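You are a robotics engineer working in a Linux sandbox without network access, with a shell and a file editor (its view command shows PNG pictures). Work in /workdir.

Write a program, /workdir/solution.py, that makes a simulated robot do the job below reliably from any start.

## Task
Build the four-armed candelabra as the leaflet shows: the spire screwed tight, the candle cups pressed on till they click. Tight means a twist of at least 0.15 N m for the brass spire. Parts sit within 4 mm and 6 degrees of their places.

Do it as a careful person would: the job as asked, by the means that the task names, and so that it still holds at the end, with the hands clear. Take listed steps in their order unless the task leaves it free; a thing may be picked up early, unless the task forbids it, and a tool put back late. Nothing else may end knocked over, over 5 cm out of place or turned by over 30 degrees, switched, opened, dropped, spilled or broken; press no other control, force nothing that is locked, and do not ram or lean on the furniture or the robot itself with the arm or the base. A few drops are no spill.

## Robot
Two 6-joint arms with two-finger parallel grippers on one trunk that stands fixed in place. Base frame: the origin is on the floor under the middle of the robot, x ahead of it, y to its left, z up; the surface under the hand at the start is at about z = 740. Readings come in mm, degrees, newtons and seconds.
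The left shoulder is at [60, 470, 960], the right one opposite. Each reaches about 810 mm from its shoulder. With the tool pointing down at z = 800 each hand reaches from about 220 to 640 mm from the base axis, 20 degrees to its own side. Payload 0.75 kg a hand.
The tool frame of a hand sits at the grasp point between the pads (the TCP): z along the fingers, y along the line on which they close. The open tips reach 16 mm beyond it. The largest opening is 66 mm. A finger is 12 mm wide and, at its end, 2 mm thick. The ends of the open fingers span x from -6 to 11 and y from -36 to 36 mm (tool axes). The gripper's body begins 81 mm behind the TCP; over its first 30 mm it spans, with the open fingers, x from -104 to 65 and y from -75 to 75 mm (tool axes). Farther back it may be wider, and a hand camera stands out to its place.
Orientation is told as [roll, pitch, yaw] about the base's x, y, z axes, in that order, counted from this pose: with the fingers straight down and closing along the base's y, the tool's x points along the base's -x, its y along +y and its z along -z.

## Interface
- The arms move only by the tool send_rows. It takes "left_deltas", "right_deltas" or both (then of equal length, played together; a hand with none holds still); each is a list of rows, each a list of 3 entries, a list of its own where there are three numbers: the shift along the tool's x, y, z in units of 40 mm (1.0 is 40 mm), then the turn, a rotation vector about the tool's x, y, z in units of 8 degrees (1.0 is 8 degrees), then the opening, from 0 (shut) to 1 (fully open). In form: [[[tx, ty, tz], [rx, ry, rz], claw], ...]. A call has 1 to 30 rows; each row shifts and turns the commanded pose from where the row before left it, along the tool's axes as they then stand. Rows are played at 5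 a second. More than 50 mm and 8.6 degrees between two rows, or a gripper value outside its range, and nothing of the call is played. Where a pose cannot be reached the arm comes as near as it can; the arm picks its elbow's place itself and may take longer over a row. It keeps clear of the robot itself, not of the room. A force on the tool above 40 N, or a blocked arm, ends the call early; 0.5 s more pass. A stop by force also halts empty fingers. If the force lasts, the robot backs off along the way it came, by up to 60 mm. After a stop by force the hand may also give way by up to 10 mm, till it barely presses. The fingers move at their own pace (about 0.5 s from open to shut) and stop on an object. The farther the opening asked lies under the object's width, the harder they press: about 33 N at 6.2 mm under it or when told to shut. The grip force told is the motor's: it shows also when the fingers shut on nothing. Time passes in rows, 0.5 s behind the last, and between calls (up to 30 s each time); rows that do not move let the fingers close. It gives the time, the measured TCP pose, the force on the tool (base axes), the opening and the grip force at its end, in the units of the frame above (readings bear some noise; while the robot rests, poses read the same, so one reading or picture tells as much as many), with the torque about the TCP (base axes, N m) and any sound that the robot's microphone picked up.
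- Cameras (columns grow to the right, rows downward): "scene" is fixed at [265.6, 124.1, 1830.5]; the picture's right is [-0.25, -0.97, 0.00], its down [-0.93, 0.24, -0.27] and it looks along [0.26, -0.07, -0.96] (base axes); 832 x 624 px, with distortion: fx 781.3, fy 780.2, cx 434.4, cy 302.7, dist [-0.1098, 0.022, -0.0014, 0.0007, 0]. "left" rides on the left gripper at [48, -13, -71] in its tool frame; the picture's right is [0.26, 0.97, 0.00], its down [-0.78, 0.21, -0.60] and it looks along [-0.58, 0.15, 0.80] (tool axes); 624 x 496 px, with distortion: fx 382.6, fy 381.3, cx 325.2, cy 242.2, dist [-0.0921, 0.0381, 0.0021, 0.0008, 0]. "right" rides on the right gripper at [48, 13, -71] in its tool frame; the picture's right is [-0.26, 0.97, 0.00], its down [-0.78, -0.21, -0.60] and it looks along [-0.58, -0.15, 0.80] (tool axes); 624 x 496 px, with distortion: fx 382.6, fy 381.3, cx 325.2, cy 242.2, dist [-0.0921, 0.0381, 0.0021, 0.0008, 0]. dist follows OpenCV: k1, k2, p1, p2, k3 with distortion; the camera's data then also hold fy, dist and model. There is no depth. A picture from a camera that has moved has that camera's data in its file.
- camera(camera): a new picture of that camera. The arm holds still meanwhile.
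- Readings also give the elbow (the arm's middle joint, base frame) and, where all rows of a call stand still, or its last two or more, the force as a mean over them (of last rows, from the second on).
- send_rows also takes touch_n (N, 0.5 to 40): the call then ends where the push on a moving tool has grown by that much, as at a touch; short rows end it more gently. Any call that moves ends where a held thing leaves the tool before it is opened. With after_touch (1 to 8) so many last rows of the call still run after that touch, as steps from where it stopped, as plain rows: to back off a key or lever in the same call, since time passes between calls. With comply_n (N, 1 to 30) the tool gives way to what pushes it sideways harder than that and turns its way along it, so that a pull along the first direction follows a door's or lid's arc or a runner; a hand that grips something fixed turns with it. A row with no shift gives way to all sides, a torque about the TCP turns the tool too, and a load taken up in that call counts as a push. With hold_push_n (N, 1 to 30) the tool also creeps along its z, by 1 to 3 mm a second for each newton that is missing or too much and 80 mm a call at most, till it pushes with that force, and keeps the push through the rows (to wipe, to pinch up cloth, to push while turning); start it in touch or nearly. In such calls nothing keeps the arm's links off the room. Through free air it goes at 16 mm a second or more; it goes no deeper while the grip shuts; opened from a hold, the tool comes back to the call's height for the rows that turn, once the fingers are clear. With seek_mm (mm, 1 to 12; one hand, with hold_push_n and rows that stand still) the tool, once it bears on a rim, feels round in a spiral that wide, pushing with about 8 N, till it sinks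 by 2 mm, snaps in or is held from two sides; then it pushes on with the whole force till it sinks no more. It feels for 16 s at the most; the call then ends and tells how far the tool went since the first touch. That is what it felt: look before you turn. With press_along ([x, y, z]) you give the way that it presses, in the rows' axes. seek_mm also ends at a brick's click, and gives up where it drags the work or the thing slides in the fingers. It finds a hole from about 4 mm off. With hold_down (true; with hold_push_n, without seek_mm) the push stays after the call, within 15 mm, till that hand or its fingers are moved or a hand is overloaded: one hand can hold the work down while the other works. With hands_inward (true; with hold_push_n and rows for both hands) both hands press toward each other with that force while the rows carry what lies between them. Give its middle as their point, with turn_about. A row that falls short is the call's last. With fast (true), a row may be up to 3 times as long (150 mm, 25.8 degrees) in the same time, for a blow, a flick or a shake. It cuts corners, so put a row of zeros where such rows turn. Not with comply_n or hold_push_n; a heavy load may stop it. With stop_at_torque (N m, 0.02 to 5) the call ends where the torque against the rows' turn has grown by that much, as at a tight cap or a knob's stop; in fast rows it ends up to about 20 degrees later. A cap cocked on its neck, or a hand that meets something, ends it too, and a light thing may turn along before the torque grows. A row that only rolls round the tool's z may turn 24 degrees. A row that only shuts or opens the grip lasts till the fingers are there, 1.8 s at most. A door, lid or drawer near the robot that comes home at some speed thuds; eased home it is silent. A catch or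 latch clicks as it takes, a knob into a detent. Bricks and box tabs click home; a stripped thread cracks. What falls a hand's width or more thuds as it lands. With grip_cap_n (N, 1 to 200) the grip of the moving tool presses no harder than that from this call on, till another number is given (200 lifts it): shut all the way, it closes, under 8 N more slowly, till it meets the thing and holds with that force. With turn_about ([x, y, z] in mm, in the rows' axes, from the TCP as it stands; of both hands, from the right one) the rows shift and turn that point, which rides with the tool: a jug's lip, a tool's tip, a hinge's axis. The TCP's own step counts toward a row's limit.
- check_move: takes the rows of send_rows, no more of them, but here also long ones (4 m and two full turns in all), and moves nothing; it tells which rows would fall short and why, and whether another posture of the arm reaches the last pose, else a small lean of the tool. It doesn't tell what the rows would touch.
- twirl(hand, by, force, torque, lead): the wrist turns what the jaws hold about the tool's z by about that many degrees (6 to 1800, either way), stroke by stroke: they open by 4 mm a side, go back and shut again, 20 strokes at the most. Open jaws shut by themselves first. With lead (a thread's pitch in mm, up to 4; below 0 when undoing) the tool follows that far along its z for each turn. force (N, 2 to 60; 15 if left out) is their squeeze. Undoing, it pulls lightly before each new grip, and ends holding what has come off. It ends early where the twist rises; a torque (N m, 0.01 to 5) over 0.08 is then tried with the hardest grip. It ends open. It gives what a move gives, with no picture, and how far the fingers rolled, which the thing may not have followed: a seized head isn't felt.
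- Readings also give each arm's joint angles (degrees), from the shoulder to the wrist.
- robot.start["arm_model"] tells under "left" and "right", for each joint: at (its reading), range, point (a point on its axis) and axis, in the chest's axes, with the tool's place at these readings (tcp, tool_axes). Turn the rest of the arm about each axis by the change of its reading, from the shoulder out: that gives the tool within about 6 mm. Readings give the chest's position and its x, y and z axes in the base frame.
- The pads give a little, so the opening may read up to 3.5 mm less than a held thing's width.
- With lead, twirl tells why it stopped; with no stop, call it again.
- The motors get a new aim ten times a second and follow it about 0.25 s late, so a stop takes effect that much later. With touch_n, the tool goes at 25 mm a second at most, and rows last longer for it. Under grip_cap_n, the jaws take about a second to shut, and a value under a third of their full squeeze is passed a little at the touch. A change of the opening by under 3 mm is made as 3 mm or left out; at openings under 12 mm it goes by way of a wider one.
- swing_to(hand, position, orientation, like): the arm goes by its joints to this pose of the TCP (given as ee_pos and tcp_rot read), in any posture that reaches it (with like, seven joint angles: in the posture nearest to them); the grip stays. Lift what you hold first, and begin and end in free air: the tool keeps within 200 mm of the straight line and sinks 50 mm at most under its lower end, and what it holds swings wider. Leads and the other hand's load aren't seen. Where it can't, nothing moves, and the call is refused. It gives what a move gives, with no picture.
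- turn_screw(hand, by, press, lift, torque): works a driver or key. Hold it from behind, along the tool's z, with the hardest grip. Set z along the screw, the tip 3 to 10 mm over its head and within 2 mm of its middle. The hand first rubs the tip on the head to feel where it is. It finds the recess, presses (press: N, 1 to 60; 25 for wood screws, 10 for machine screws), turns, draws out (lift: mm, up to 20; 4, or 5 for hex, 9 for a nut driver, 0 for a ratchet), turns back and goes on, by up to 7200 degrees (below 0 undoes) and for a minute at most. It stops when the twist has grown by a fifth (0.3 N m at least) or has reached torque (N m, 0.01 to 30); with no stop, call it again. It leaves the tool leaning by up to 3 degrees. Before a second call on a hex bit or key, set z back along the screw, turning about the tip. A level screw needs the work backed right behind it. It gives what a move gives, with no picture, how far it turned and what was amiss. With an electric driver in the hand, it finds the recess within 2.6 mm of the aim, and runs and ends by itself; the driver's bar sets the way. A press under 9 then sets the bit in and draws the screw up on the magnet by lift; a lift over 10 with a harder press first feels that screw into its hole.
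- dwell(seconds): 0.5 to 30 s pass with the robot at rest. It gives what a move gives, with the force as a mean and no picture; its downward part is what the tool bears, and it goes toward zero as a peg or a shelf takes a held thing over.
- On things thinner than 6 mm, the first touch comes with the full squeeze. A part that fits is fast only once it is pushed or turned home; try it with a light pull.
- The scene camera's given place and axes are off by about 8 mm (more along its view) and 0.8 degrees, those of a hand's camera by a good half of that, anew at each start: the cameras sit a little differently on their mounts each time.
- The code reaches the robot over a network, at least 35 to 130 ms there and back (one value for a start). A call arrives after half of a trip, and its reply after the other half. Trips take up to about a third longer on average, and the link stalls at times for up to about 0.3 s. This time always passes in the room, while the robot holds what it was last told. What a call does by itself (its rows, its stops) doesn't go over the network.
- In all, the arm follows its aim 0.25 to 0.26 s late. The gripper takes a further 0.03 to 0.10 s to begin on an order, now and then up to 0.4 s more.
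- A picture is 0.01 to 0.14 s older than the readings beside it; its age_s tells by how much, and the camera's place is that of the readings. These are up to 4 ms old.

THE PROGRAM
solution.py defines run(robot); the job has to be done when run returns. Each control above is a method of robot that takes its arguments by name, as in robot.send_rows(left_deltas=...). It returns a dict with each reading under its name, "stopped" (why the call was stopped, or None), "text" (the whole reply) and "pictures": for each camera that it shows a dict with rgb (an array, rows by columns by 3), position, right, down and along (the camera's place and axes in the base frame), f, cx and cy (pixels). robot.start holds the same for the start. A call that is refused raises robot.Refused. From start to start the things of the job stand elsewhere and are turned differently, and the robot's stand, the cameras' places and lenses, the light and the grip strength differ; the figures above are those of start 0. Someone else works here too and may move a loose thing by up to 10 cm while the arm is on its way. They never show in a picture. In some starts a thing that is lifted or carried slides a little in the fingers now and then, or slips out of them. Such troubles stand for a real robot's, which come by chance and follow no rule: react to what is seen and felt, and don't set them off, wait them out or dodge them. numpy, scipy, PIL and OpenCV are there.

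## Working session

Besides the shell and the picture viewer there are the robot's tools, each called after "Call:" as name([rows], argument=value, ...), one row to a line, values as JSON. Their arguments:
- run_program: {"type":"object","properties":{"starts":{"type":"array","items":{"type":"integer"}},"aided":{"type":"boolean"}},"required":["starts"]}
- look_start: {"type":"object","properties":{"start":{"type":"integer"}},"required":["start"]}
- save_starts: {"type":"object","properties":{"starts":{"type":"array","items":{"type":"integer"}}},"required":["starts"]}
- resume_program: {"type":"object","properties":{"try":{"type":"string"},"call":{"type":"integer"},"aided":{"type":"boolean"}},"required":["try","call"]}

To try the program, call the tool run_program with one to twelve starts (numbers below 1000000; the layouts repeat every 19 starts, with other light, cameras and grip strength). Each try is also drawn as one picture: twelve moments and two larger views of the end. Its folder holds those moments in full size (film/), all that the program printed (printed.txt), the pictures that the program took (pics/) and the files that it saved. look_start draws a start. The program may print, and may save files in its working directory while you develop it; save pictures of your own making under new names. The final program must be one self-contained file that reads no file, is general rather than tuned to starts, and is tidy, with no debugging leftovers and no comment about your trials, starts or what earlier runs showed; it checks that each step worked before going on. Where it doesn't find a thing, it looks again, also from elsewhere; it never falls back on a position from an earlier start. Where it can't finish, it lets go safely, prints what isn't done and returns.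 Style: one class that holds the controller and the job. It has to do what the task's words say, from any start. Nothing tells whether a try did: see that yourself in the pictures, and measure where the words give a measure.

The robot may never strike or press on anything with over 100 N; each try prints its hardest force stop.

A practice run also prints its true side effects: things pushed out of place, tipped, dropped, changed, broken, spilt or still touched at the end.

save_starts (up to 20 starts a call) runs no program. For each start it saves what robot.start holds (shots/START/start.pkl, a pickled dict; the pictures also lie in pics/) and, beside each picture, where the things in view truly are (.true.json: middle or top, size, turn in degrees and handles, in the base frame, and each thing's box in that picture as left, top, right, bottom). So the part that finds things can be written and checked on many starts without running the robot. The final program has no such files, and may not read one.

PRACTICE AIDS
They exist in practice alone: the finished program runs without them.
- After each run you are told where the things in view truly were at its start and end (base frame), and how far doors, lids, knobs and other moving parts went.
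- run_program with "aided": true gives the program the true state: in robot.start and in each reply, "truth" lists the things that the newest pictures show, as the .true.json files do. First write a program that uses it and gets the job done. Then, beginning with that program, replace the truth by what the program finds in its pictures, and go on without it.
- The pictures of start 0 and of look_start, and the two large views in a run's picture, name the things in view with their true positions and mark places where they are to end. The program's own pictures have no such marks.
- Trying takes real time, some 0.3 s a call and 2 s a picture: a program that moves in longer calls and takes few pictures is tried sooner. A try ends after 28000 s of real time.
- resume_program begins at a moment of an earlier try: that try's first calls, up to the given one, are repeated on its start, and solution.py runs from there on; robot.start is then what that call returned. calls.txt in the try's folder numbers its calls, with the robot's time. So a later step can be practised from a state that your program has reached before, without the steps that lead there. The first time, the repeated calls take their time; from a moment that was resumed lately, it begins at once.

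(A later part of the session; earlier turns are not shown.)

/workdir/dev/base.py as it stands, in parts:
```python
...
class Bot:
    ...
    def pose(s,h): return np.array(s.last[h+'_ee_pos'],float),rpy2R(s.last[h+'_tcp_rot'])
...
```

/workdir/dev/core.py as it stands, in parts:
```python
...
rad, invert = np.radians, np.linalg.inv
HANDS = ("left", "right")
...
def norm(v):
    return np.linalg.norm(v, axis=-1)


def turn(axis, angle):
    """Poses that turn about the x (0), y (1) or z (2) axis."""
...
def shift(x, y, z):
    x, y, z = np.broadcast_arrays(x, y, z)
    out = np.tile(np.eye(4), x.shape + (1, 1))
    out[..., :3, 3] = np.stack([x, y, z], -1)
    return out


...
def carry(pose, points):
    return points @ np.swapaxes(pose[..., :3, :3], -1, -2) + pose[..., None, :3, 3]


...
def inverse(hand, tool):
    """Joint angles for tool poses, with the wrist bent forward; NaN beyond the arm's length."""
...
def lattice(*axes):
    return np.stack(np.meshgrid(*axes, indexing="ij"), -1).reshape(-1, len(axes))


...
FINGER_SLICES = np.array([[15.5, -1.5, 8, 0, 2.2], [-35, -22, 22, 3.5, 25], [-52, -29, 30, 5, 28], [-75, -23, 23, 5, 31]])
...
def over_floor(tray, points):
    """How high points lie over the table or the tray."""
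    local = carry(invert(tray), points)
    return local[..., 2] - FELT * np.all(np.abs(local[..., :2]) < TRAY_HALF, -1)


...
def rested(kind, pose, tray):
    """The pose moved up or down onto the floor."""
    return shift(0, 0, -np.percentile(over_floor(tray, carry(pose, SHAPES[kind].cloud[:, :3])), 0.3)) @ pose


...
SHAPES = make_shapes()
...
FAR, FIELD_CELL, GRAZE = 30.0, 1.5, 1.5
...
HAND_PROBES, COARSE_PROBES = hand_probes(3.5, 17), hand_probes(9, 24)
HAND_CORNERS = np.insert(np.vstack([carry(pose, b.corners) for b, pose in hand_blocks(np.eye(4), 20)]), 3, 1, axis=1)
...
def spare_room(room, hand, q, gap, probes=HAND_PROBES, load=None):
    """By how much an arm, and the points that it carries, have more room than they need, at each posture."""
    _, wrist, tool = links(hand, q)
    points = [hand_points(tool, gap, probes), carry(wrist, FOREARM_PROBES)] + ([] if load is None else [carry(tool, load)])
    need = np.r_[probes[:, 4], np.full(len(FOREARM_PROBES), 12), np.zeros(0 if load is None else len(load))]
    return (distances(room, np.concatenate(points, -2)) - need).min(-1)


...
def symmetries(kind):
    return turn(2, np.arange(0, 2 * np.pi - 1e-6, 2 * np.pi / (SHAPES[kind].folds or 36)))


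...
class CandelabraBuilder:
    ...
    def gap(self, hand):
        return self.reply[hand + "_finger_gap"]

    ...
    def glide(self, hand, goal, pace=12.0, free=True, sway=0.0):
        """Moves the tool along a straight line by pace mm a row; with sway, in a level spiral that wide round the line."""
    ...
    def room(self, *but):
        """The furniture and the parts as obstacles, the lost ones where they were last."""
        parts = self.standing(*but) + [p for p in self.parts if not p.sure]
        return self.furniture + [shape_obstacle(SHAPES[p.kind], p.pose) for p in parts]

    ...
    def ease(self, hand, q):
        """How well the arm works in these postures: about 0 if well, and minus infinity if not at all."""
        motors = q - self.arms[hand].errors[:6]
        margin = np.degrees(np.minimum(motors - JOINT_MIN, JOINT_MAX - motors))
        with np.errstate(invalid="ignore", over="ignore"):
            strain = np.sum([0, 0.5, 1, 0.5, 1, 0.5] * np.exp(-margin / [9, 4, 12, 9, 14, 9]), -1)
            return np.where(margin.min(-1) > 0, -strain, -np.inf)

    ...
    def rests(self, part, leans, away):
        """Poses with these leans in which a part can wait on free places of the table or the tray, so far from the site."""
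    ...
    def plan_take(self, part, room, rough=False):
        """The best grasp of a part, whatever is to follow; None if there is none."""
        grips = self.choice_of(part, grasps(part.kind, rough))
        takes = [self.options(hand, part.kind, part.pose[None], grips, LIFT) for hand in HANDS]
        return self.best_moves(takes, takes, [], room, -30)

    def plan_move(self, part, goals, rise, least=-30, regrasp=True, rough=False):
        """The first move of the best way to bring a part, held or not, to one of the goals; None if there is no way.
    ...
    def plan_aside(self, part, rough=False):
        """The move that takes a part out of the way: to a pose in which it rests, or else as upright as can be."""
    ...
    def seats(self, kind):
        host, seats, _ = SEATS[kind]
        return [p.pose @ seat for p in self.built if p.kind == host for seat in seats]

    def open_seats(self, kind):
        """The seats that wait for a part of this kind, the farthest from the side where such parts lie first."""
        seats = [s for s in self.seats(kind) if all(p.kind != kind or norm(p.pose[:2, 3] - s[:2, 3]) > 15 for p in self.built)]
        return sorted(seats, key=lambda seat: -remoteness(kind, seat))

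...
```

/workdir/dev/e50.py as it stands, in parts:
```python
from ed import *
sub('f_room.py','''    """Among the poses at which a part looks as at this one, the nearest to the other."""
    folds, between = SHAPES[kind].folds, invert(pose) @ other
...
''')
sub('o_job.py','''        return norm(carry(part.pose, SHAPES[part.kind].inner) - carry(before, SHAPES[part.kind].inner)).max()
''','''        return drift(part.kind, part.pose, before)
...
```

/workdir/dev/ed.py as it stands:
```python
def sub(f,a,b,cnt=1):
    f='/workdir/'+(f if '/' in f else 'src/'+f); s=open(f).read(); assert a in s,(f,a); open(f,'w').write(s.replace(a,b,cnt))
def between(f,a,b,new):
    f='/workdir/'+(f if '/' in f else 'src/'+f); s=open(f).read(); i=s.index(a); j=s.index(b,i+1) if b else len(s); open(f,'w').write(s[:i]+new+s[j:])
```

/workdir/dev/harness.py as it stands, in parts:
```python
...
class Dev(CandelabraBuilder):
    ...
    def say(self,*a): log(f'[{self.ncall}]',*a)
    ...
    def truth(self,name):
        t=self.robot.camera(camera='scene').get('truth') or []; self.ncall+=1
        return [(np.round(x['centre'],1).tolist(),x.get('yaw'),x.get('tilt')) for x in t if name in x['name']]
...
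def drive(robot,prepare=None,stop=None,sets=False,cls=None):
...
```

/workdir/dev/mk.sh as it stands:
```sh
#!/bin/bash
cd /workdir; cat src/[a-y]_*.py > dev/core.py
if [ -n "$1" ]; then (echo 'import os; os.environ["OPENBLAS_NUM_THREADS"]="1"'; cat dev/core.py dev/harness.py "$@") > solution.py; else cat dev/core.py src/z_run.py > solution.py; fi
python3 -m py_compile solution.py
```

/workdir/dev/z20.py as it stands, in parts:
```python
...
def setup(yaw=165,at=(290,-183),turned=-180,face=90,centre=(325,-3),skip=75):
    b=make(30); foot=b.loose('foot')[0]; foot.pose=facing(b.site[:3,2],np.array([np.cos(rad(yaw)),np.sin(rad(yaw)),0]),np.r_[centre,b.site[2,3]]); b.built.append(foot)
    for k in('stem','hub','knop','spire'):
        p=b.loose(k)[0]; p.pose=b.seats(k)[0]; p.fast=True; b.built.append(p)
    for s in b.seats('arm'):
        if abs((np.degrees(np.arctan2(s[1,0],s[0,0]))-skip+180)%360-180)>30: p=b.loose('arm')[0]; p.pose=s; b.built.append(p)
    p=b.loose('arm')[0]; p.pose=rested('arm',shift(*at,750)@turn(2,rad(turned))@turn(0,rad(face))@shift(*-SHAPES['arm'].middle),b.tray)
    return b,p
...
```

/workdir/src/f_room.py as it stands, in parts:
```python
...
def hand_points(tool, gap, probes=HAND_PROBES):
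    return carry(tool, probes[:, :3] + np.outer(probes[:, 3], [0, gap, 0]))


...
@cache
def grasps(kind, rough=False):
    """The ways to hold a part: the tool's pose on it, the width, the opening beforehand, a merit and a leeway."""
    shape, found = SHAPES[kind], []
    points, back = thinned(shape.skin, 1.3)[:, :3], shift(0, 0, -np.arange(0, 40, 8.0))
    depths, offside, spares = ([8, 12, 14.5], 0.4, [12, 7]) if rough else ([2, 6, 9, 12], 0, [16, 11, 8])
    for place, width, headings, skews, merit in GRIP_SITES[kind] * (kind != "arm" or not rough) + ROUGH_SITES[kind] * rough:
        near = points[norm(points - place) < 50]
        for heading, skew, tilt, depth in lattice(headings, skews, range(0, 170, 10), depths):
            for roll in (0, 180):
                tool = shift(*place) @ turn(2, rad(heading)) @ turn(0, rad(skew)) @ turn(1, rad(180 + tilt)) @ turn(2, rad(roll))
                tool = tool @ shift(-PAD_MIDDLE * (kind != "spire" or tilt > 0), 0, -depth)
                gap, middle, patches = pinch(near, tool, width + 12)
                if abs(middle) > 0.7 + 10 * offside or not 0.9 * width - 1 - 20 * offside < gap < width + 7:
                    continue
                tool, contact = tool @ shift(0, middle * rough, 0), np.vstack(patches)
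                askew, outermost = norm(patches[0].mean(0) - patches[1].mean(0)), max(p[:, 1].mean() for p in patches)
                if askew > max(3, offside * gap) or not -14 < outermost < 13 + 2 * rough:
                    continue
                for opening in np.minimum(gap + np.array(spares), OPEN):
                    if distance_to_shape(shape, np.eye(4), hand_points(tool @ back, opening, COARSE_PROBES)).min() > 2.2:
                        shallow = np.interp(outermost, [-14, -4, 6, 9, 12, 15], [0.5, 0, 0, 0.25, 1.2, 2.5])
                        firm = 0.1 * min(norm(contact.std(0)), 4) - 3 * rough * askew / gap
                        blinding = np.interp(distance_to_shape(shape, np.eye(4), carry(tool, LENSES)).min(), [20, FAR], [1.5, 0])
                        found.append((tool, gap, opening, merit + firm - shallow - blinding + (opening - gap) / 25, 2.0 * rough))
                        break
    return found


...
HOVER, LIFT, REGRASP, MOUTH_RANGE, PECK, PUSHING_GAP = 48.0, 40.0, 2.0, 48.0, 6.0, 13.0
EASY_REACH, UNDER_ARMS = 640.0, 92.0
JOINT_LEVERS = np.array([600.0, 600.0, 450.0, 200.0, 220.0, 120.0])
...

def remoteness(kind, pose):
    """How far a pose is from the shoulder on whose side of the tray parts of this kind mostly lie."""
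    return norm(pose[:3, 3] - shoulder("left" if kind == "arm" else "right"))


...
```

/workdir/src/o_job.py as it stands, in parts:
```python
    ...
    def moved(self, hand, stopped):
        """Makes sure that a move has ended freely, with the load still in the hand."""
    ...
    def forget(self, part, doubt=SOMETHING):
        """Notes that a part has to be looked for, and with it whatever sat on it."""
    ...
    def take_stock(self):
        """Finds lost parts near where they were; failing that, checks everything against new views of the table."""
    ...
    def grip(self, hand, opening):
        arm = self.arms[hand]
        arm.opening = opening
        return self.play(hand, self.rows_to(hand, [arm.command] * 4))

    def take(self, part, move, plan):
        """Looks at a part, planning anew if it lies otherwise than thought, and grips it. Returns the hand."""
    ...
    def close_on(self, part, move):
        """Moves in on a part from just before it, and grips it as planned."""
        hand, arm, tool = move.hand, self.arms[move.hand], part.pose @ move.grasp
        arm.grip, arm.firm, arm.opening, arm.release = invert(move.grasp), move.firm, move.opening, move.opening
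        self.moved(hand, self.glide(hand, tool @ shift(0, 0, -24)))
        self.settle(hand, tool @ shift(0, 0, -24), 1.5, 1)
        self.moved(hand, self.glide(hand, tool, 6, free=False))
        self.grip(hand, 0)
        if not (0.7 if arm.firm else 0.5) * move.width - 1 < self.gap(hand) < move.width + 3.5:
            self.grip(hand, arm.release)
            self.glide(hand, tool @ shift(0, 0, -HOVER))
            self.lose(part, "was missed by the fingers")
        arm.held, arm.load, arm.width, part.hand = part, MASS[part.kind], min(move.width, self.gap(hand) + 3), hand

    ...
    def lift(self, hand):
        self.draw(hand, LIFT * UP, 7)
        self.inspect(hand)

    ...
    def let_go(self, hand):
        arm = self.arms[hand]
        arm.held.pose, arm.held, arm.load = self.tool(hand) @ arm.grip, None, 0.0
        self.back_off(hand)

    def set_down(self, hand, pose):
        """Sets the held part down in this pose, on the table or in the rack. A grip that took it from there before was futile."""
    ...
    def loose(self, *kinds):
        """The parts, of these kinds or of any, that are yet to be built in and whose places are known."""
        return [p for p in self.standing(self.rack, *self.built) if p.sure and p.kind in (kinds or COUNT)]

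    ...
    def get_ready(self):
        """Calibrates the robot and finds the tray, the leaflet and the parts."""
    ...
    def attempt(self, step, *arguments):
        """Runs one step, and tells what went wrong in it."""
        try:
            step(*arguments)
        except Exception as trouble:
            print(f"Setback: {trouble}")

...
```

```bash
cd /workdir; cat runs/043_start233/printed.txt; ls runs/043_start233 runs/043_start235; cat runs/043_start235/printed.txt; cat dev/stress.py; cat dev/sim.py | head -60; sed -n 18,36p src/d_fit.py; for r in 039_start101 039_start109 041_start210; do grep -n "found_pan\|search\|TROUBLE" runs/$r/log.txt | tail -6; done
```

```text
Setback: the arm has shifted in the fingers
Setback: the spire has slipped out
Not done: 1 x spire not built in; 4 x arm not built in; 4 x pan not built in; 4 x cup not built in
runs/043_start233:
calls.txt
film
film.png
pics
printed.txt
solution.py

runs/043_start235:
calls.txt
film
film.png
pics
printed.txt
solution.py
Setback: the arm has slipped out
Setback: the arm has shifted in the fingers
Setback: the pan has slipped out
Setback: the pan was missed by the fingers
Setback: no pan can be taken
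Setback: no pan can be taken
Setback: no pan can be taken
Setback: no pan can be taken
Not done: 1 x pan not built in; 4 x cup not built in

class Stress(Dev):
    """Opens the fingers now and then, to practise getting parts back."""
    CHANCE=dict(foot=0,stem=.2,hub=.2,knop=.3,spire=.25,arm=.12,pan=.35,cup=.3)
    when=phase=None
    def __init__(s,robot):
        super().__init__(robot); s.luck=np.random.default_rng(int(abs(robot.start['left_ee_pos'][0]*1000+robot.start['right_ee_pos'][2]*10))); s.drops=0
        s.CHANCE=dict(foot=0,stem=.6,hub=.8,knop=.4,spire=.5,arm=.4,pan=0,cup=0) if s.luck.random()<.4 else dict(foot=0,stem=0,hub=0,knop=0,spire=0,arm=.08,pan=.6,cup=.45)
        s.say('PROFILE',s.CHANCE['hub'])
    def glide(s,hand,goal,*a,**k):
        part=s.arms[hand].held
        if s.phase=='lift' and part and part.kind=='arm' and part.pose[2,2]>.99 and not s.jammed and s.CHANCE['hub']:
            s.jammed=True; s.when=None; s.say('JAM'); goal=shift(0,0,5)@s.tool(hand)
        return super().glide(hand,goal,*a,**k)
    jammed=False
    def close_on(s,part,move):
        super().close_on(part,move)
        s.when=s.luck.choice(['lift','travel','enter','slide'],p=[.05,.6,.25,.1]) if s.luck.random()<s.CHANCE[part.kind] and not getattr(part,'dropped',0) and part is not s.pending else None
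    def during(s,name,f,*a,**k):
        old,s.phase=s.phase,name
        try: return f(*a,**k)
        finally: s.phase=old
    def lift(s,*a): return s.during('lift',super().lift,*a)
    def travel(s,*a): return s.during('travel',super().travel,*a)
    def enter(s,*a): return s.during('enter',super().enter,*a)
    def slide_on(s,*a): return s.during('slide',super().slide_on,*a)
    def play(s,hand,rows,**o):
        arm=s.arms[hand]
        if not(arm.held and s.when and s.when==s.phase and len(rows)>2): return super().play(hand,rows,**o)
        s.when=None; k=int(s.luck.integers(len(rows)//2 if s.phase=='lift' else 1,len(rows))); wide=min(1,(s.gap(hand)+7)/OPEN); part=arm.held; part.dropped=1
        rows=rows[:k]+[[a,b,wide] for a,b,_ in rows[k:k+1]]+[[[0,0,0],[0,0,0],c] for c in (wide,wide,wide,0,0,0,0)]
        super().play(hand,rows); arm.command=arm.q-SAG*gravity_torque(hand,arm.q,arm.load); arm.rows=s.arms[OTHER[hand]].rows=np.inf
        s.drops+=1; s.say('DROP',part.kind,s.phase,(s.tool(hand)@arm.grip)[:3,3].round(),f'gap {s.gap(hand):.1f} t={s.reply["time_s"]:.0f}'); s.last=part.kind
        return 'the held thing has left the tool' if s.gap(hand)<.6*arm.width-2 else None
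    last=None
    def missing(s): return {k:max(0,c) for k,c in super().missing().items()}
    def survey(s):
        v=super().survey(); s.tell(); return v
    def look_around(s,place):
        v=super().look_around(place); s.tell(); return v
    def tell(s):
        if s.last: s.say('  TRUTH',s.last,s.truth(dict(arm='arm').get(s.last,s.last)))
    def advance(s):
        if s.patience<=10 and s.due():
            kind=s.due(); s.say('GIVE UP',kind); s.gave_up=getattr(s,'gave_up',0)+1
            if kind in('foot','stem','hub','arm') or s.gave_up>3: raise SystemExit
            COUNT[kind]-=1
            if kind=='arm': COUNT['pan']-=1; COUNT['cup']-=1
            for p in s.loose(kind): p.failures=7
            s.patience=PATIENCE; return
        super().advance()
def run(robot): drive(robot,stop=lambda b:b.troubles>=40 or time.time()-b.t0>3500,cls=Stress)
from ps import *
import sys
class Sim(CandelabraBuilder):
    def say(self,*a): self.log.append(' '.join(str(x) for x in a))
    def take(self,part,move,plan):
        a=self.arms[move.hand]; a.grip=invert(move.grasp); a.width,a.release,a.firm,a.held=move.width,move.opening,move.firm,part; part.hand=move.hand
        pin=part.kind=='arm' and norm(invert(a.grip)[:2,3])>40
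        self.say(f'{part.kind}:{move.hand[0]}{move.score:.1f}'+('' if move.firm else '(rough)')+'P'*int(pin)); return move.hand
    def lift(self,h): self.arms[h].held.pose=shift(0,0,LIFT)@self.arms[h].held.pose
    def set_down(self,h,pose):
        p=self.arms[h].held; p.pose=pose; self.arms[h].held=None; self.say(f'>({pose[0,3]:.0f},{pose[1,3]:.0f}{"U" if p.kind=="arm" and pose[2,2]>.99 else ""})')
    def install(self,h,goal,slide):
        p=self.arms[h].held; p.pose=goal; p.fast=True; self.arms[h].held=None; self.built.append(p); self.say('|')
    def shove(self,part,h,tool,slide):
        self.say('SHOVE',part.kind,h[0],slide.round(),tilt(tool)); part.pose=rested(part.kind,shift(*slide*(1-15/norm(slide)))@part.pose,self.tray); part.failures+=1
        if self.arms[h].held: self.arms[h].held.pose=shift(*slide)@shift(0,0,HOVER)@tool@self.arms[h].grip; self.say('RAKED')
    def travel(self,*a): pass
    def grip(self,*a): pass
    def inspect(self,*a): return 0
    def take_stock(self):
        self.say('STOCK'); self.doubt=0
        for p in self.parts: p.sure=True
    def park(self,h): return True
    def attempt(self,step,*a):
        try: step(*a)
        except RuntimeError as t: self.say('TROUBLE',t)
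    def stand_foot(self):
        foot=self.loose('foot')[0]; r=self.rng; foot.pose=shift(*r.uniform(-8,8,2),0)@self.site@turn(2,rad(r.uniform(-8,8))); self.built.append(foot)
        for p in self.loose():
            if norm(carry(p.pose,SHAPES[p.kind].cloud[:,:3])[:,:2]-self.site[:2,3]).min()<105: self.say('clear',p.kind); p.pose=self.rests(p,RESTS[p.kind],180)[0]
def make(n):
    b=fresh(n,Sim); b.log=[]; b.pending=None; b.patience=PATIENCE; b.rng=np.random.default_rng(n)
    for p in b.parts[1:]: p.fast=p.kind not in PROUD; p.hand=None
    return b
if __name__=='__main__':
  for n in map(int,sys.argv[1:]):
    t=time.time(); b=make(n+19); b.build(); print(n,f'{time.time()-t:.0f}s',' '.join(b.log),flush=True)


FINGER_SLICES = np.array([[15.5, -1.5, 8, 0, 2.2], [-35, -22, 22, 3.5, 25], [-52, -29, 30, 5, 28], [-75, -23, 23, 5, 31]])
FINGERS = block(*FINGER_SLICES), block(*FINGER_SLICES * [1, 1, 1, -1, -1])
GRIPPER = (block([-73, -30, 30, -78, 78], [-105, -30, 30, -78, 78]),
           block([-84, -40, 30, -30, 30], [-228, -32, 32, -32, 32]),
           block([-95, -122, -40, -30, 30], [-143, -122, -40, -30, 30]),
           block([-68, 42, 60, -24, 24], [-82, 28, 67, -26, 26], [-96, 28, 60, -24, 24]))
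FOREARM_BLOCK = block([-35, -FOREARM, 20, -36, 36], [45, -FOREARM, 20, -36, 36])
LEDGE_BLOCK = block([780, 100, 190, -600, 600], [840, 100, 190, -600, 600])
UPPER_BLOCK = block([-45, -UPPER_ARM, 35, -48, 48], [45, -UPPER_ARM, 35, -48, 48])


def hand_blocks(tool, gap):
    return [(f, tool @ shift(0, side * gap / 2, 0)) for f, side in zip(FINGERS, (1, -1))] + [(b, tool) for b in GRIPPER]


def arm_blocks(hand, q, gap):
    """The blocks of one arm, each with its pose."""
408:[1042] search 29 (0.55,) 15s missing {'pan': np.int64(1)}
409:[1059] search 36 () 15s missing {'pan': np.int64(1)}
411:[1092] search 15 (0.7,) 12s missing {'pan': np.int64(1)}
412:[1110] search 22 (0.62,) 14s missing {'pan': np.int64(1)}
413:[1127] search 29 (0.55,) 15s missing {'pan': np.int64(1)}
414:[1144] search 36 () 16s missing {'pan': np.int64(1)}
402:[901] search 15 (0.7,) 5s missing {}
403:[901] TROUBLE no pan can be taken | advance fetch free_up
405:[934] search 15 (0.7,) 5s missing {}
406:[934] TROUBLE no pan can be taken | advance fetch free_up
408:[967] search 15 (0.7,) 5s missing {}
409:[967] TROUBLE no pan can be taken | advance fetch free_up
488:[1115] TROUBLE the pan was missed by the fingers | advance advance fetch free_up <genexpr> dislodge take take close_on close_on close_on lose
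491:[1137] search 7 (0.75,) 1s missing {}
493:[1172] search 15 (0.7,) 11s missing {'cup': np.int64(1)}
495:[1190] search 22 (0.62,) 9s cup[226 -91 750] missing {}
497:[1192] TROUBLE the right arm has no free way | advance advance fetch free_up <genexpr> dislodge take take travel during travel
500:[1203] TROUBLE the cup was missed by the fingers | advance advance fetch free_up <genexpr> dislodge take take close_on close_on close_on lose
```

```bash
cd /workdir/dev; cat > e44.py <<'EOF'
from ed import sub
sub('f_room.py','''@cache
def grasps(kind, rough=False):
    """The ways to hold a part: the tool's pose on it, the width, the opening beforehand, a merit and a leeway."""
    shape, found = SHAPES[kind], []
''','''def skimming_grasps():
    """The ways to pinch the rim of a pan that lies upside down: with a corner of each fingertip just over the table."""
    corners = np.array([[x, 0, FINGER_SLICES[0, 0]] for x in FINGER_SLICES[0, 1:3]])
    for tilt, roll, opening in lattice(range(0, 80, 10), [0, 180], [55, 60]):
        tool = turn(1, rad(tilt)) @ turn(2, rad(roll))
        upper, lower = sorted(carry(tool, corners), key=lambda corner: corner[2])
        yield shift(-0.8 * lower[0] - 0.2 * upper[0], 0, 8 - lower[2]) @ tool, 48.2, opening, (opening - 60) / 25 - tilt / 100, 2.0


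@cache
def grasps(kind, rough=False):
    """The ways to hold a part: the tool's pose on it, the width, the opening beforehand, a merit and a leeway."""
    shape, found = SHAPES[kind], list(skimming_grasps()) if kind == "pan" and rough else []
''')
sub('o_job.py','''        self.moved(hand, self.glide(hand, tool, 6, free=False))
        self.grip(hand, 0)
''','''        self.moved(hand, self.glide(hand, tool, 6, free=False))
        if is_overturned(part):
            self.moved(hand, self.glide(hand, shift(0, 0, -SKIM) @ tool, 3, free=False))
        self.grip(hand, 0)
''')
sub('f_room.py','''EASY_REACH, UNDER_ARMS = 640.0, 92.0''','''EASY_REACH, UNDER_ARMS, SKIM = 640.0, 92.0, 8.0''')
sub('f_room.py','''def remoteness(''','''def is_overturned(part):
    """Whether this is a pan that lies upside down, with its rim so low that only fingers that press on the table catch it."""
    return part.kind == "pan" and part.pose[2, 2] < -0.98


def remoteness(''')
EOF
python e44.py; cd ..
cat > dev/flip.py <<'EOF'

def run(robot):
    def prep(b):
        global grasps
        b.get_ready(); G=grasps
        def near(at): return min(b.loose('pan'),key=lambda q:norm(q.pose[:2,3]-at))
        p=None
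        for cand in sorted(b.loose('pan'),key=lambda q:remoteness('pan',q.pose)):
            for lean,h in product((150,130,115),(5,25)):
                poses=shift(0,0,h)@b.rests(cand,[lean,-lean],180); plan=lambda:b.plan_move(cand,poses,None,regrasp=False); m=plan()
                if m: break
            if not m: continue
            b.say('FLIP',lean,h); hand=b.take(cand,m,plan); b.lift(hand); m=plan()
            b.set_down(hand,m.end); b.forget(cand); b.take_stock(); b.say('after flip',cand.pose[:3,3],cand.pose[:3,2],b.truth('pan'))
            if cand.pose[2,2]<-.9: p=cand; break
        for t in (60,0,30,50,70):
            if time.time()-b.t0>300: break
            grasps=lambda k,r=False,t=t:[g for g in skimming_grasps() if abs(180-tilt(g[0])-t)<3] if k=='pan' else G(k,r)
            try:
                plan=lambda:b.plan_take(p,b.room(p),True); m=plan(); b.say('TILT',t,bool(m),p.pose[:3,3],p.pose[:3,2])
                if not m: continue
                hand=b.take(p,m,plan); pose=p.pose; b.say('  tip',over_floor(b.tray,hand_points(b.tool(hand),b.gap(hand))).min()); b.lift(hand); b.say('  LIFTED',b.gap(hand),b.truth('pan'))
                b.set_down(hand,pose)
            except RuntimeError as e:
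                b.say('FAILED',e)
                for h in HANDS:
                    if b.arms[h].held: b.let_go(h)
                b.take_stock()
        grasps=G
        for _ in range(3):
            if p.pose[2,2]>0 or time.time()-b.t0>400: break
            b.attempt(b.dislodge,p)
            for h in HANDS:
                if b.arms[h].held: b.attempt(b.put_aside,h)
            b.attempt(b.take_stock); b.say('AFTER',p.pose[:3,3],p.pose[:3,2],b.truth('pan'))
        raise SystemExit
    drive(robot,prep)
EOF
bash dev/mk.sh dev/flip.py; cd dev; cat > z23.py <<'EOF'
from z20 import *
b,p=setup(yaw=-99,centre=(331,0),skip=0); b.parts=[q for q in b.parts if q is not p]; pan=b.loose('pan')[0]
print([s.pose[:3,3].round() for s in b.built if s.kind=='arm'],len(b.built))
t=time.time()
for at in [(314,-101),(274,-74),(350,-100),(300,-130),(300,100),(260,0),(385,-70),(300,-300),(550,0)]:
    pan.pose=rested('pan',shift(*at,750)@turn(0,np.pi),b.tray); m=b.plan_take(pan,b.room(pan),True)
    a=m and b.plan_aside(pan,True)
    print(at,m and (m.hand,round(m.score,1),tilt(pan.pose@m.grasp)),'aside',a and (a.hand,tilt(pan.pose@a.grasp),180-tilt(a.end),tilt(a.end@a.grasp)),f'{time.time()-t:.0f}',flush=True)
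EOF
timeout 100 python z23.py
```

```text
[array([326., -29., 868.]), array([335.,  28., 868.]), array([302.,   4., 868.])] 8
(314, -101) None aside None 2
(274, -74) None aside None 3
(350, -100) ('right', np.float64(-0.8), 30) aside ('right', 30, 90, 116) 16
(300, -130) ('right', np.float64(-1.0), 50) aside ('right', 40, 70, 118) 27
(300, 100) ('left', np.float64(-1.1), 50) aside ('left', 40, 70, 112) 37
(260, 0) None aside None 39
(385, -70) ('right', np.float64(-0.8), 20) aside ('right', 30, 90, 119) 51
(300, -300) ('right', np.float64(-0.7), 20) aside ('right', 40, 70, 99) 62
(550, 0) ('right', np.float64(-1.2), 30) aside ('right', 40, 70, 93) 74
```

```bash
cd /workdir/dev; cat > z24.py <<'EOF'
from z20 import *
b,p=setup(yaw=-99,centre=(331,0),skip=0); p.pose=b.open_seats('arm')[0]; b.built.append(p); pan=b.loose('pan')[0]
q=b.loose('pan')[1]; q.pose=min(b.seats('pan'),key=lambda s:-s[0,3]); b.built.append(q)
corners = np.array([[x, 0, 15.5] for x in (-1.5,8)])
def G(off):
    for t,roll in lattice(range(0,60,5),[0,180]):
        tool=turn(1,rad(t))@turn(2,rad(roll)); upper,lower=sorted(carry(tool,corners),key=lambda c:c[2])
        yield shift(-lower[0]-off,0,9-lower[2])@tool
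for at in [(314,-101),(274,-74),(260,-20),(310,-125),(345,100),(395,-80),(425,-15)]:
    pan.pose=rested('pan',shift(*at,750)@turn(0,np.pi),b.tray); room=b.room(pan); out=[]
    for off in (0,10):
        T=(pan.pose@symmetries('pan')[::1,None]@np.array(list(G(off)))).reshape(-1,4,4); best=[(-99,0),(-99,0),(-99,0)]
        T=T[((invert(b.tray)@T)[:,2]@HAND_CORNERS.T>-GRAZE).all(-1)]
        for h in HANDS:
            Q=inverse(h,T); ok=b.ease(h,Q)>-np.inf
            if not ok.any(): continue
            U=T[ok]; s0=spare_room(room,h,Q[ok],55,COARSE_PROBES[COARSE_PROBES[:,2]<5]); k=np.argsort(-s0)[:25]; U,s0=U[k],s0[k]
            def sp(V):
                Q=inverse(h,V); ok=b.ease(h,Q)>-np.inf; r=np.full(len(V),-99.)
                if ok.any(): r[ok]=spare_room(room,h,Q[ok],55,HAND_PROBES[HAND_PROBES[:,2]<5])
                return r
            s0=sp(U); s1=np.min([s0,sp(U@shift(0,0,-22)),sp(U@shift(0,0,-48))],0); s2=np.min([s1,sp(shift(0,0,20)@U),sp(shift(0,0,40)@U)],0)
            best=[max(x,(round(float(s.max()),1),tilt(U[s.argmax()]))) for x,s in zip(best,(s0,s1,s2))]
        out.append(best)
    print(at,out,flush=True)
EOF
timeout 60 python z24.py
```

```text
(314, -101) [[(0.8, 40), (0.8, 40), (-7.5, 35)], [(1.7, 50), (1.7, 50), (1.7, 50)]]
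(274, -74) [[(-0.4, 40), (-3.6, 40), (-5.6, 40)], [(-0.3, 30), (-4.5, 30), (-4.5, 55)]]
(260, -20) [[(-5.6, 40), (-7.5, 50), (-9.0, 40)], [(-5.3, 35), (-9.0, 35), (-9.0, 35)]]
(310, -125) [[(8.2, 35), (8.2, 35), (5.9, 50)], [(9.1, 30), (9.1, 30), (8.2, 35)]]
(345, 100) [[(0.5, 40), (0.5, 40), (-7.5, 40)], [(0.6, 50), (0.6, 50), (0.6, 50)]]
(395, -80) [[(9.4, 20), (9.4, 20), (8.6, 25)], [(10.1, 15), (10.1, 15), (9.4, 20)]]
(425, -15) [[(-1.5, 55), (-1.5, 55), (-1.5, 55)], [(1.2, 40), (1.1, 40), (-0.9, 55)]]
```

Call:
run_program(starts=[3,7], aided=true)

```text
start 3: the program ran to its end; ended at 555 s after 252 calls; force stops 1, the hardest at 40 N; side effects: none; picture: runs/044_start3/film.png
truly, at the start (base frame, mm): candelabra foot middle [481.0, -72.0, 845.0], turned 119.0 degrees; baluster stem middle [484.0, 359.0, 773.0], turned 86.0 degrees; four-way hub middle [623.0, 227.0, 772.0], turned 99.0 degrees; copper knop middle [549.0, 145.0, 769.0], turned -1.0 degrees; scroll arm middle [466.0, 308.0, 794.0], turned -178.0 degrees; drip pan middle [450.0, -208.0, 765.0], turned -88.0 degrees; scroll arm middle [588.0, 330.0, 760.0], turned 19.0 degrees; drip pan middle [453.0, -298.0, 765.0], turned -88.0 degrees; scroll arm middle [389.0, 224.0, 757.0], turned 98.0 degrees; drip pan middle [535.0, -205.0, 765.0], turned -88.0 degrees; scroll arm middle [390.0, 71.0, 755.0], turned -5.0 degrees; drip pan middle [538.0, -295.0, 765.0], turned -88.0 degrees; brass spire middle [536.0, 60.0, 762.0], turned 100.0 degrees; candle cup middle [676.0, -138.0, 752.0], turned 5.0 degrees; candle cup middle [640.0, -55.0, 765.0], turned 175.0 degrees; candle cup middle [626.0, -313.0, 765.0], turned 11.0 degrees
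truly, at the end (base frame, mm): candelabra foot middle [481.0, -72.0, 845.0], turned 119.0 degrees; baluster stem middle [484.0, 359.0, 773.0], turned 86.0 degrees; four-way hub middle [623.0, 227.0, 772.0], turned 99.0 degrees; copper knop middle [549.0, 145.0, 769.0], turned -1.0 degrees; scroll arm middle [466.0, 308.0, 794.0], turned -178.0 degrees; drip pan middle [450.0, -208.0, 765.0], turned -88.0 degrees; scroll arm middle [588.0, 330.0, 760.0], turned 19.0 degrees; drip pan middle [315.0, -211.0, 745.0], turned -125.0 degrees; scroll arm middle [389.0, 224.0, 757.0], turned 98.0 degrees; drip pan middle [535.0, -205.0, 765.0], turned -88.0 degrees; scroll arm middle [390.0, 71.0, 755.0], turned -5.0 degrees; drip pan middle [538.0, -295.0, 765.0], turned -88.0 degrees; brass spire middle [536.0, 60.0, 762.0], turned 100.0 degrees; candle cup middle [676.0, -138.0, 752.0], turned 5.0 degrees; candle cup middle [640.0, -55.0, 765.0], turned 175.0 degrees; candle cup middle [626.0, -313.0, 765.0], turned 11.0 degrees

start 7: the program ran to its end; ended at 617 s after 265 calls; force stops 0; side effects: none; picture: runs/044_start7/film.png
truly, at the start (base frame, mm): candelabra foot middle [507.0, -108.0, 845.0], turned 171.0 degrees; baluster stem middle [441.0, 325.0, 773.0], turned -162.0 degrees; four-way hub middle [606.0, 181.0, 772.0], turned -45.0 degrees; copper knop middle [540.0, 77.0, 769.0], turned -91.0 degrees; scroll arm middle [507.0, 269.0, 781.0], turned 79.0 degrees; drip pan middle [451.0, -244.0, 765.0], turned -90.0 degrees; scroll arm middle [614.0, 312.0, 757.0], turned 72.0 degrees; drip pan middle [451.0, -334.0, 765.0], turned -90.0 degrees; scroll arm middle [483.0, 54.0, 760.0], turned 160.0 degrees; drip pan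 middle [536.0, -244.0, 765.0], turned -90.0 degrees; scroll arm middle [402.0, 128.0, 755.0], turned -12.0 degrees; drip pan middle [536.0, -334.0, 765.0], turned -90.0 degrees; brass spire middle [613.0, -97.0, 763.0], turned 74.0 degrees; candle cup middle [613.0, 21.0, 765.0], turned 146.0 degrees; candle cup middle [596.0, -311.0, 765.0], turned 114.0 degrees; candle cup middle [573.0, -428.0, 758.0], turned -104.0 degrees
truly, at the end (base frame, mm): candelabra foot middle [507.0, -108.0, 845.0], turned 171.0 degrees; baluster stem middle [441.0, 325.0, 773.0], turned -162.0 degrees; four-way hub middle [606.0, 181.0, 772.0], turned -45.0 degrees; copper knop middle [540.0, 77.0, 769.0], turned -91.0 degrees; scroll arm middle [507.0, 269.0, 781.0], turned 79.0 degrees; drip pan middle [451.0, -244.0, 765.0], turned -90.0 degrees; scroll arm middle [615.0, 312.0, 756.0], turned 72.0 degrees; drip pan middle [525.0, -24.0, 757.0], turned -149.0 degrees; scroll arm middle [484.0, 55.0, 760.0], turned 163.0 degrees; drip pan middle [536.0, -244.0, 765.0], turned -90.0 degrees; scroll arm middle [274.0, 232.0, 748.0], turned -13.0 degrees; drip pan middle [536.0, -334.0, 765.0], turned -90.0 degrees; brass spire middle [613.0, -97.0, 763.0], turned 75.0 degrees; candle cup middle [613.0, 21.0, 765.0], turned 146.0 degrees; candle cup middle [596.0, -311.0, 764.0], turned 115.0 degrees; candle cup middle [573.0, -428.0, 758.0], turned -109.0 degrees
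```

```bash
cd /workdir; for r in runs/044*; do echo == $r; cut -c1-330 $r/log.txt | grep -v "^\[[0-9]*\]   refit\|anchor"; done
```

```text
== runs/044_start3
[45] calib 648
[45] search 19 (0.7,) 26s knop[551 142 753] foot[481 -74 752] spire[564  47 766] pan[ 449 -209  761] pan[ 535 -207  761] pan[ 537 -297  761] arm[357  84 748] cup[623 -66 761] cup[ 670 -124  749] pan[ 452 -299  760] hub[626 223 752] stem[488 356 741] arm[387 185 755] arm[553 326 761] arm[507 307 786] cup[ 644 -314  762] cup[ 685 
[45] FLIP 115 25
[45] take pan [ 452. -299.  760.] right tilt 40 at [-5.  9. 16.] w 47.3 score -1.8 seat t=98
[52]   gripped 46.5
[54]   held pan gap 46.5 moved 1.8 sup 0.52/139 max 0.52  [ 1.   0.2 -0.6][-0.5  1.3 -0.1]
[54]   set down [ 288. -196.  788.] tool 76 lean 115
[56]   held pan gap 46.5 moved 0.4 sup 0.50/139 max 0.50  [ 0.1  0.  -0.2][ 0.1 -0.5  0.2]
[58]   let go gap 46.5
[61] STOCK 1
[79] search 7 (0.75,) 1s pan[ 300 -221  750] missing {}
[80] after flip [ 299.6 -221.   750.5] [-0.  0. -1.] [([450.0, -208.0, 765.0], -88.0, 0), ([299.0, -220.0, 745.0], 147.0, 180), ([535.0, -205.0, 765.0], -88.0, 0), ([538.0, -295.0, 765.0], -88.0, 0)]
[80] TILT 60 False [ 299.6 -221.   750.5] [-0.  0. -1.]
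[80] TILT 0 True [ 299.6 -221.   750.5] [-0.  0. -1.]
[80] take pan [ 300. -221.  750.] right tilt 2 at [ 5.  4. -8.] w 48.2 score -0.6 seat t=159
[89]   gripped 45.1
[89]   tip 1.6267768067027646
[90]    STOP send_rows stopped in row 4 (right hand): the held thing left the tool; the commanded pose is now the measured one
[90] FAILED the pan has slipped out
[90] STOCK 1
[108] search 7 (0.75,) 1s pan[ 302 -220  751] missing {}
[108] TILT 30 True [ 302.1 -220.4  750.9] [-0.  0. -1.]
[108] take pan [ 302. -220.  751.] right tilt 30 at [-2. -1. -9.] w 48.2 score 0.0 seat t=196
[117]    STOP send_rows stopped in row 1 (right hand): the force on the tool passed its limit at 40 N (the readings are from after the stop); the commanded pose is now the measured one
[117]   gripped 43.9
[117]   tip 4.084938519498792
[118] FAILED the pan has slipped out
[118] STOCK 1
[138] search 7 (0.75,) 1s pan[ 298 -217  751] missing {}
[138] TILT 50 True [ 297.9 -216.7  750.7] [-0.  0. -1.]
[138] take pan [ 298. -217.  751.] right tilt 51 at [-5. -6. -8.] w 48.2 score -0.7 seat t=235
[147]   gripped 44.9
[147]   tip 2.4895618734320806
[149]   held pan gap 44.9 moved 1.7 sup 0.42/163 max 0.42  [-1.3  0.5  0.4][ 0.3  0.8 -1.5]
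[150]   LIFTED 44.9 [([450.0, -208.0, 765.0], -88.0, 0), ([296.0, -213.0, 786.0], 178.0, 178), ([535.0, -205.0, 765.0], -88.0, 0), ([538.0, -295.0, 765.0], -88.0, 0)]
[150]   set down [ 298. -216.  750.] tool 51 lean 180
[152]   held pan gap 44.9 moved 0.3 sup 0.44/167 max 0.44  [-0.1  0.2  0.1][-0.2 -0.2 -0.3]
[154]   let go gap 44.9
[157] TILT 70 False [ 298.3 -215.1  749.3] [ 0.  0. -1.]
[157] take pan [ 298. -215.  749.] right tilt 40 at [ 0. 10. -5.] w 48.2 score -1.8 seat t=264
[166]   gripped 45.4
[167]    STOP send_rows stopped in row 4 (right hand): the held thing left the tool; the commanded pose is now the measured one
[167] TROUBLE the pan has slipped out | dislodge lift draw moved
[167] STOCK 1
[185] search 7 (0.75,) 1s pan[ 307 -216  750] missing {}
[186] AFTER [ 307.4 -216.3  750.5] [-0.  0. -1.] [([450.0, -208.0, 765.0], -88.0, 0), ([307.0, -215.0, 745.0], 172.0, 180), ([535.0, -205.0, 765.0], -88.0, 0), ([538.0, -295.0, 765.0], -88.0, 0)]
[186] take pan [ 307. -216.  750.] right tilt 40 at [ 2. 10. -5.] w 48.2 score -1.3 seat t=311
[195]   gripped 44.7
[196]    STOP send_rows stopped in row 5 (right hand): the held thing left the tool; the commanded pose is now the measured one
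[196] TROUBLE the pan has slipped out | dislodge lift draw moved
[196] STOCK 1
[214] search 7 (0.75,) 2s pan[ 307 -215  751] missing {}
[215] AFTER [ 306.9 -214.9  750.9] [-0.  0. -1.] [([450.0, -208.0, 765.0], -88.0, 0), ([307.0, -214.0, 745.0], 172.0, 180), ([535.0, -205.0, 765.0], -88.0, 0), ([538.0, -295.0, 765.0], -88.0, 0)]
[215] take pan [ 307. -215.  751.] right tilt 39 at [ 2. 10. -5.] w 48.2 score -1.7 seat t=358
[224]   gripped 44.9
[226]   held pan gap 44.9 moved 1.3 sup 0.45/135 max 0.45  [0.7 0.3 1. ][-0.4 -0.2  0. ]
[226]   set down [ 293. -203.  773.] tool 70 lean 70
[228]   held pan gap 44.9 moved 0.2 sup 0.53/133 max 0.53  [-0.   0.1  0. ][0.2 0.3 0.4]
[230]   let go gap 44.9
[233] STOCK 1
[251] search 7 (0.75,) 1s pan[ 315 -212  740] missing {}
[252] AFTER [ 314.5 -212.   740.2] [0. 0. 1.] [([450.0, -208.0, 765.0], -88.0, 0), ([315.0, -211.0, 745.0], -125.0, 0), ([535.0, -205.0, 765.0], -88.0, 0), ([538.0, -295.0, 765.0], -88.0, 0)]
[252] END built 0 faults [] t=407 cpu=98
== runs/044_start7
[45] calib 597
[45] search 19 (0.7,) 24s knop[539  78 750] foot[ 506 -106  749] cup[ 711 -364  746] arm[368 148 746] pan[ 535 -243  757] arm[513  32 758] pan[ 450 -243  758] cup[604  39 758] arm[592 283 762] pan[ 535 -333  757] pan[ 450 -333  758] spire[ 638 -108  761] stem[440 327 739] cup[ 575 -441  745] hub[605 182 749] arm[494 234 773] cup
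[45] FLIP 115 25
[45] take pan [ 450. -333.  758.] right tilt 61 at [ 3.  2. 14.] w 46.6 score 0.2 seat t=93
[52]   gripped 45.6
[54]   held pan gap 45.6 moved 1.7 sup 0.47/135 max 0.47  [-0.7  0.1 -0.2][ 0.5  2.3 -0.7]
[54]   set down [550.  -0. 798.] tool 53 lean 115
[56]   held pan gap 45.6 moved 1.1 sup 0.48/135 max 0.48  [-0.1 -0.   0.8][ 0.1  1.1 -0.3]
[58]   let go gap 45.6
[61] STOCK 1
[79] search 7 (0.75,) 2s pan[527  -3 764] missing {}
[80] after flip [526.9  -2.8 763.5] [-0.2  0.1 -1. ] [([451.0, -244.0, 765.0], -90.0, 0), ([527.0, -4.0, 761.0], 180.0, 168), ([536.0, -244.0, 765.0], -90.0, 0), ([536.0, -334.0, 765.0], -90.0, 0)]
[80] TILT 60 True [526.9  -2.8 763.5] [-0.2  0.1 -1. ]
[80] take pan [527.  -3. 764.] right tilt 51 at [10. -0. -7.] w 48.2 score -2.7 seat t=155
[88]    STOP send_rows stopped in row 3 (right hand): the held thing left the tool; the commanded pose is now the measured one
[90] FAILED the pan was missed by the fingers
[90] STOCK 1
[108] search 7 (0.75,) 3s pan[545   4 760] missing {}
[108] TILT 0 False [544.8   3.5 759.9] [-0. -0. -1.]
[108] TILT 30 True [544.8   3.5 759.9] [-0. -0. -1.]
[108] take pan [545.   4. 760.] left tilt 30 at [-4. -7. -6.] w 48.2 score -1.1 seat t=198
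[118]   gripped 44.9
[118]   tip 2.368120974624503
[120]   held pan gap 44.9 moved 3.3 sup 0.61/147 max 0.62  [-2.3  0.4 -1.8][ 0.  -1.6  0.3]
[121]   LIFTED 44.9 [([451.0, -244.0, 765.0], -90.0, 0), ([548.0, 3.0, 798.0], 161.0, 178), ([536.0, -244.0, 765.0], -90.0, 0), ([536.0, -334.0, 765.0], -90.0, 0)]
[121]   set down [544.   4. 759.] tool 31 lean 180
[123]   held pan gap 44.9 moved 0.3 sup 0.62/144 max 0.62  [-0.1  0.1 -0.1][0.3 0.5 0.1]
[125]   let go gap 44.9
[128] TILT 50 False [544.9   2.6 758.9] [-0. -0. -1.]
[128] TILT 70 False [544.9   2.6 758.9] [-0. -0. -1.]
[128] take pan [545.   3. 759.] left tilt 40 at [-10.  -4.  -5.] w 48.2 score -2.5 seat t=241
[138]   gripped 43.2
[139]    STOP send_rows stopped in row 3 (left hand): the held thing left the tool; the commanded pose is now the measured one
[139] TROUBLE the pan has slipped out | dislodge lift draw moved
[139] STOCK 1
[157] search 7 (0.75,) 2s pan[546  -2 760] missing {}
[158] AFTER [546.1  -1.8 760.2] [ 0. -0. -1.] [([451.0, -244.0, 765.0], -90.0, 0), ([547.0, -3.0, 757.0], 152.0, 180), ([536.0, -244.0, 765.0], -90.0, 0), ([536.0, -334.0, 765.0], -90.0, 0)]
[160] SHOVE pan [546.  -2. 760.] left [-142.   -38.     0.2] 30
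[169] STOCK 2
[204] search 15 (0.7,) 7s pan[524 -22 760] missing {}
[205] AFTER [523.5 -22.3 759.9] [-0. -0. -1.] [([451.0, -244.0, 765.0], -90.0, 0), ([525.0, -24.0, 757.0], -149.0, 180), ([536.0, -244.0, 765.0], -90.0, 0), ([536.0, -334.0, 765.0], -90.0, 0)]
[205] take arm [368. 148. 747.] left tilt 4 at [74.  9. 11.] w 13.6 score -1.0 seat t=399
[213]   gripped 13.9
[215]   held arm gap 13.9 moved 2.1 sup 0.30/110 max 0.31  [ 1.   0.3 -0. ][ 0.3  0.1 -0.8]
[218]   held arm gap 13.9 moved 1.0 sup 0.28/112 max 0.30  [ 0.1  0.2 -0.4][ 0.3 -0.7 -0.7]
[218] SHOVE pan [524. -22. 760.] left [-121.3  -70.     0.6] 38
[222]   set down [242. 258. 755.] tool 43 lean 50
[225]   held arm gap 13.9 moved 0.9 sup 0.32/111 max 0.32  [-0.3  0.1  0.2][-0.3 -0.3  0.3]
[227]   let go gap 13.9
[230] STOCK 2
[264] search 15 (0.7,) 9s arm[239 253 746] pan[524 -22 760] missing {}
[265] AFTER [523.6 -22.4 760. ] [-0.  0. -1.] [([451.0, -244.0, 765.0], -90.0, 0), ([525.0, -24.0, 757.0], -149.0, 180), ([536.0, -244.0, 765.0], -90.0, 0), ([536.0, -334.0, 765.0], -90.0, 0)]
[265] END built 0 faults [] t=503 cpu=136
```

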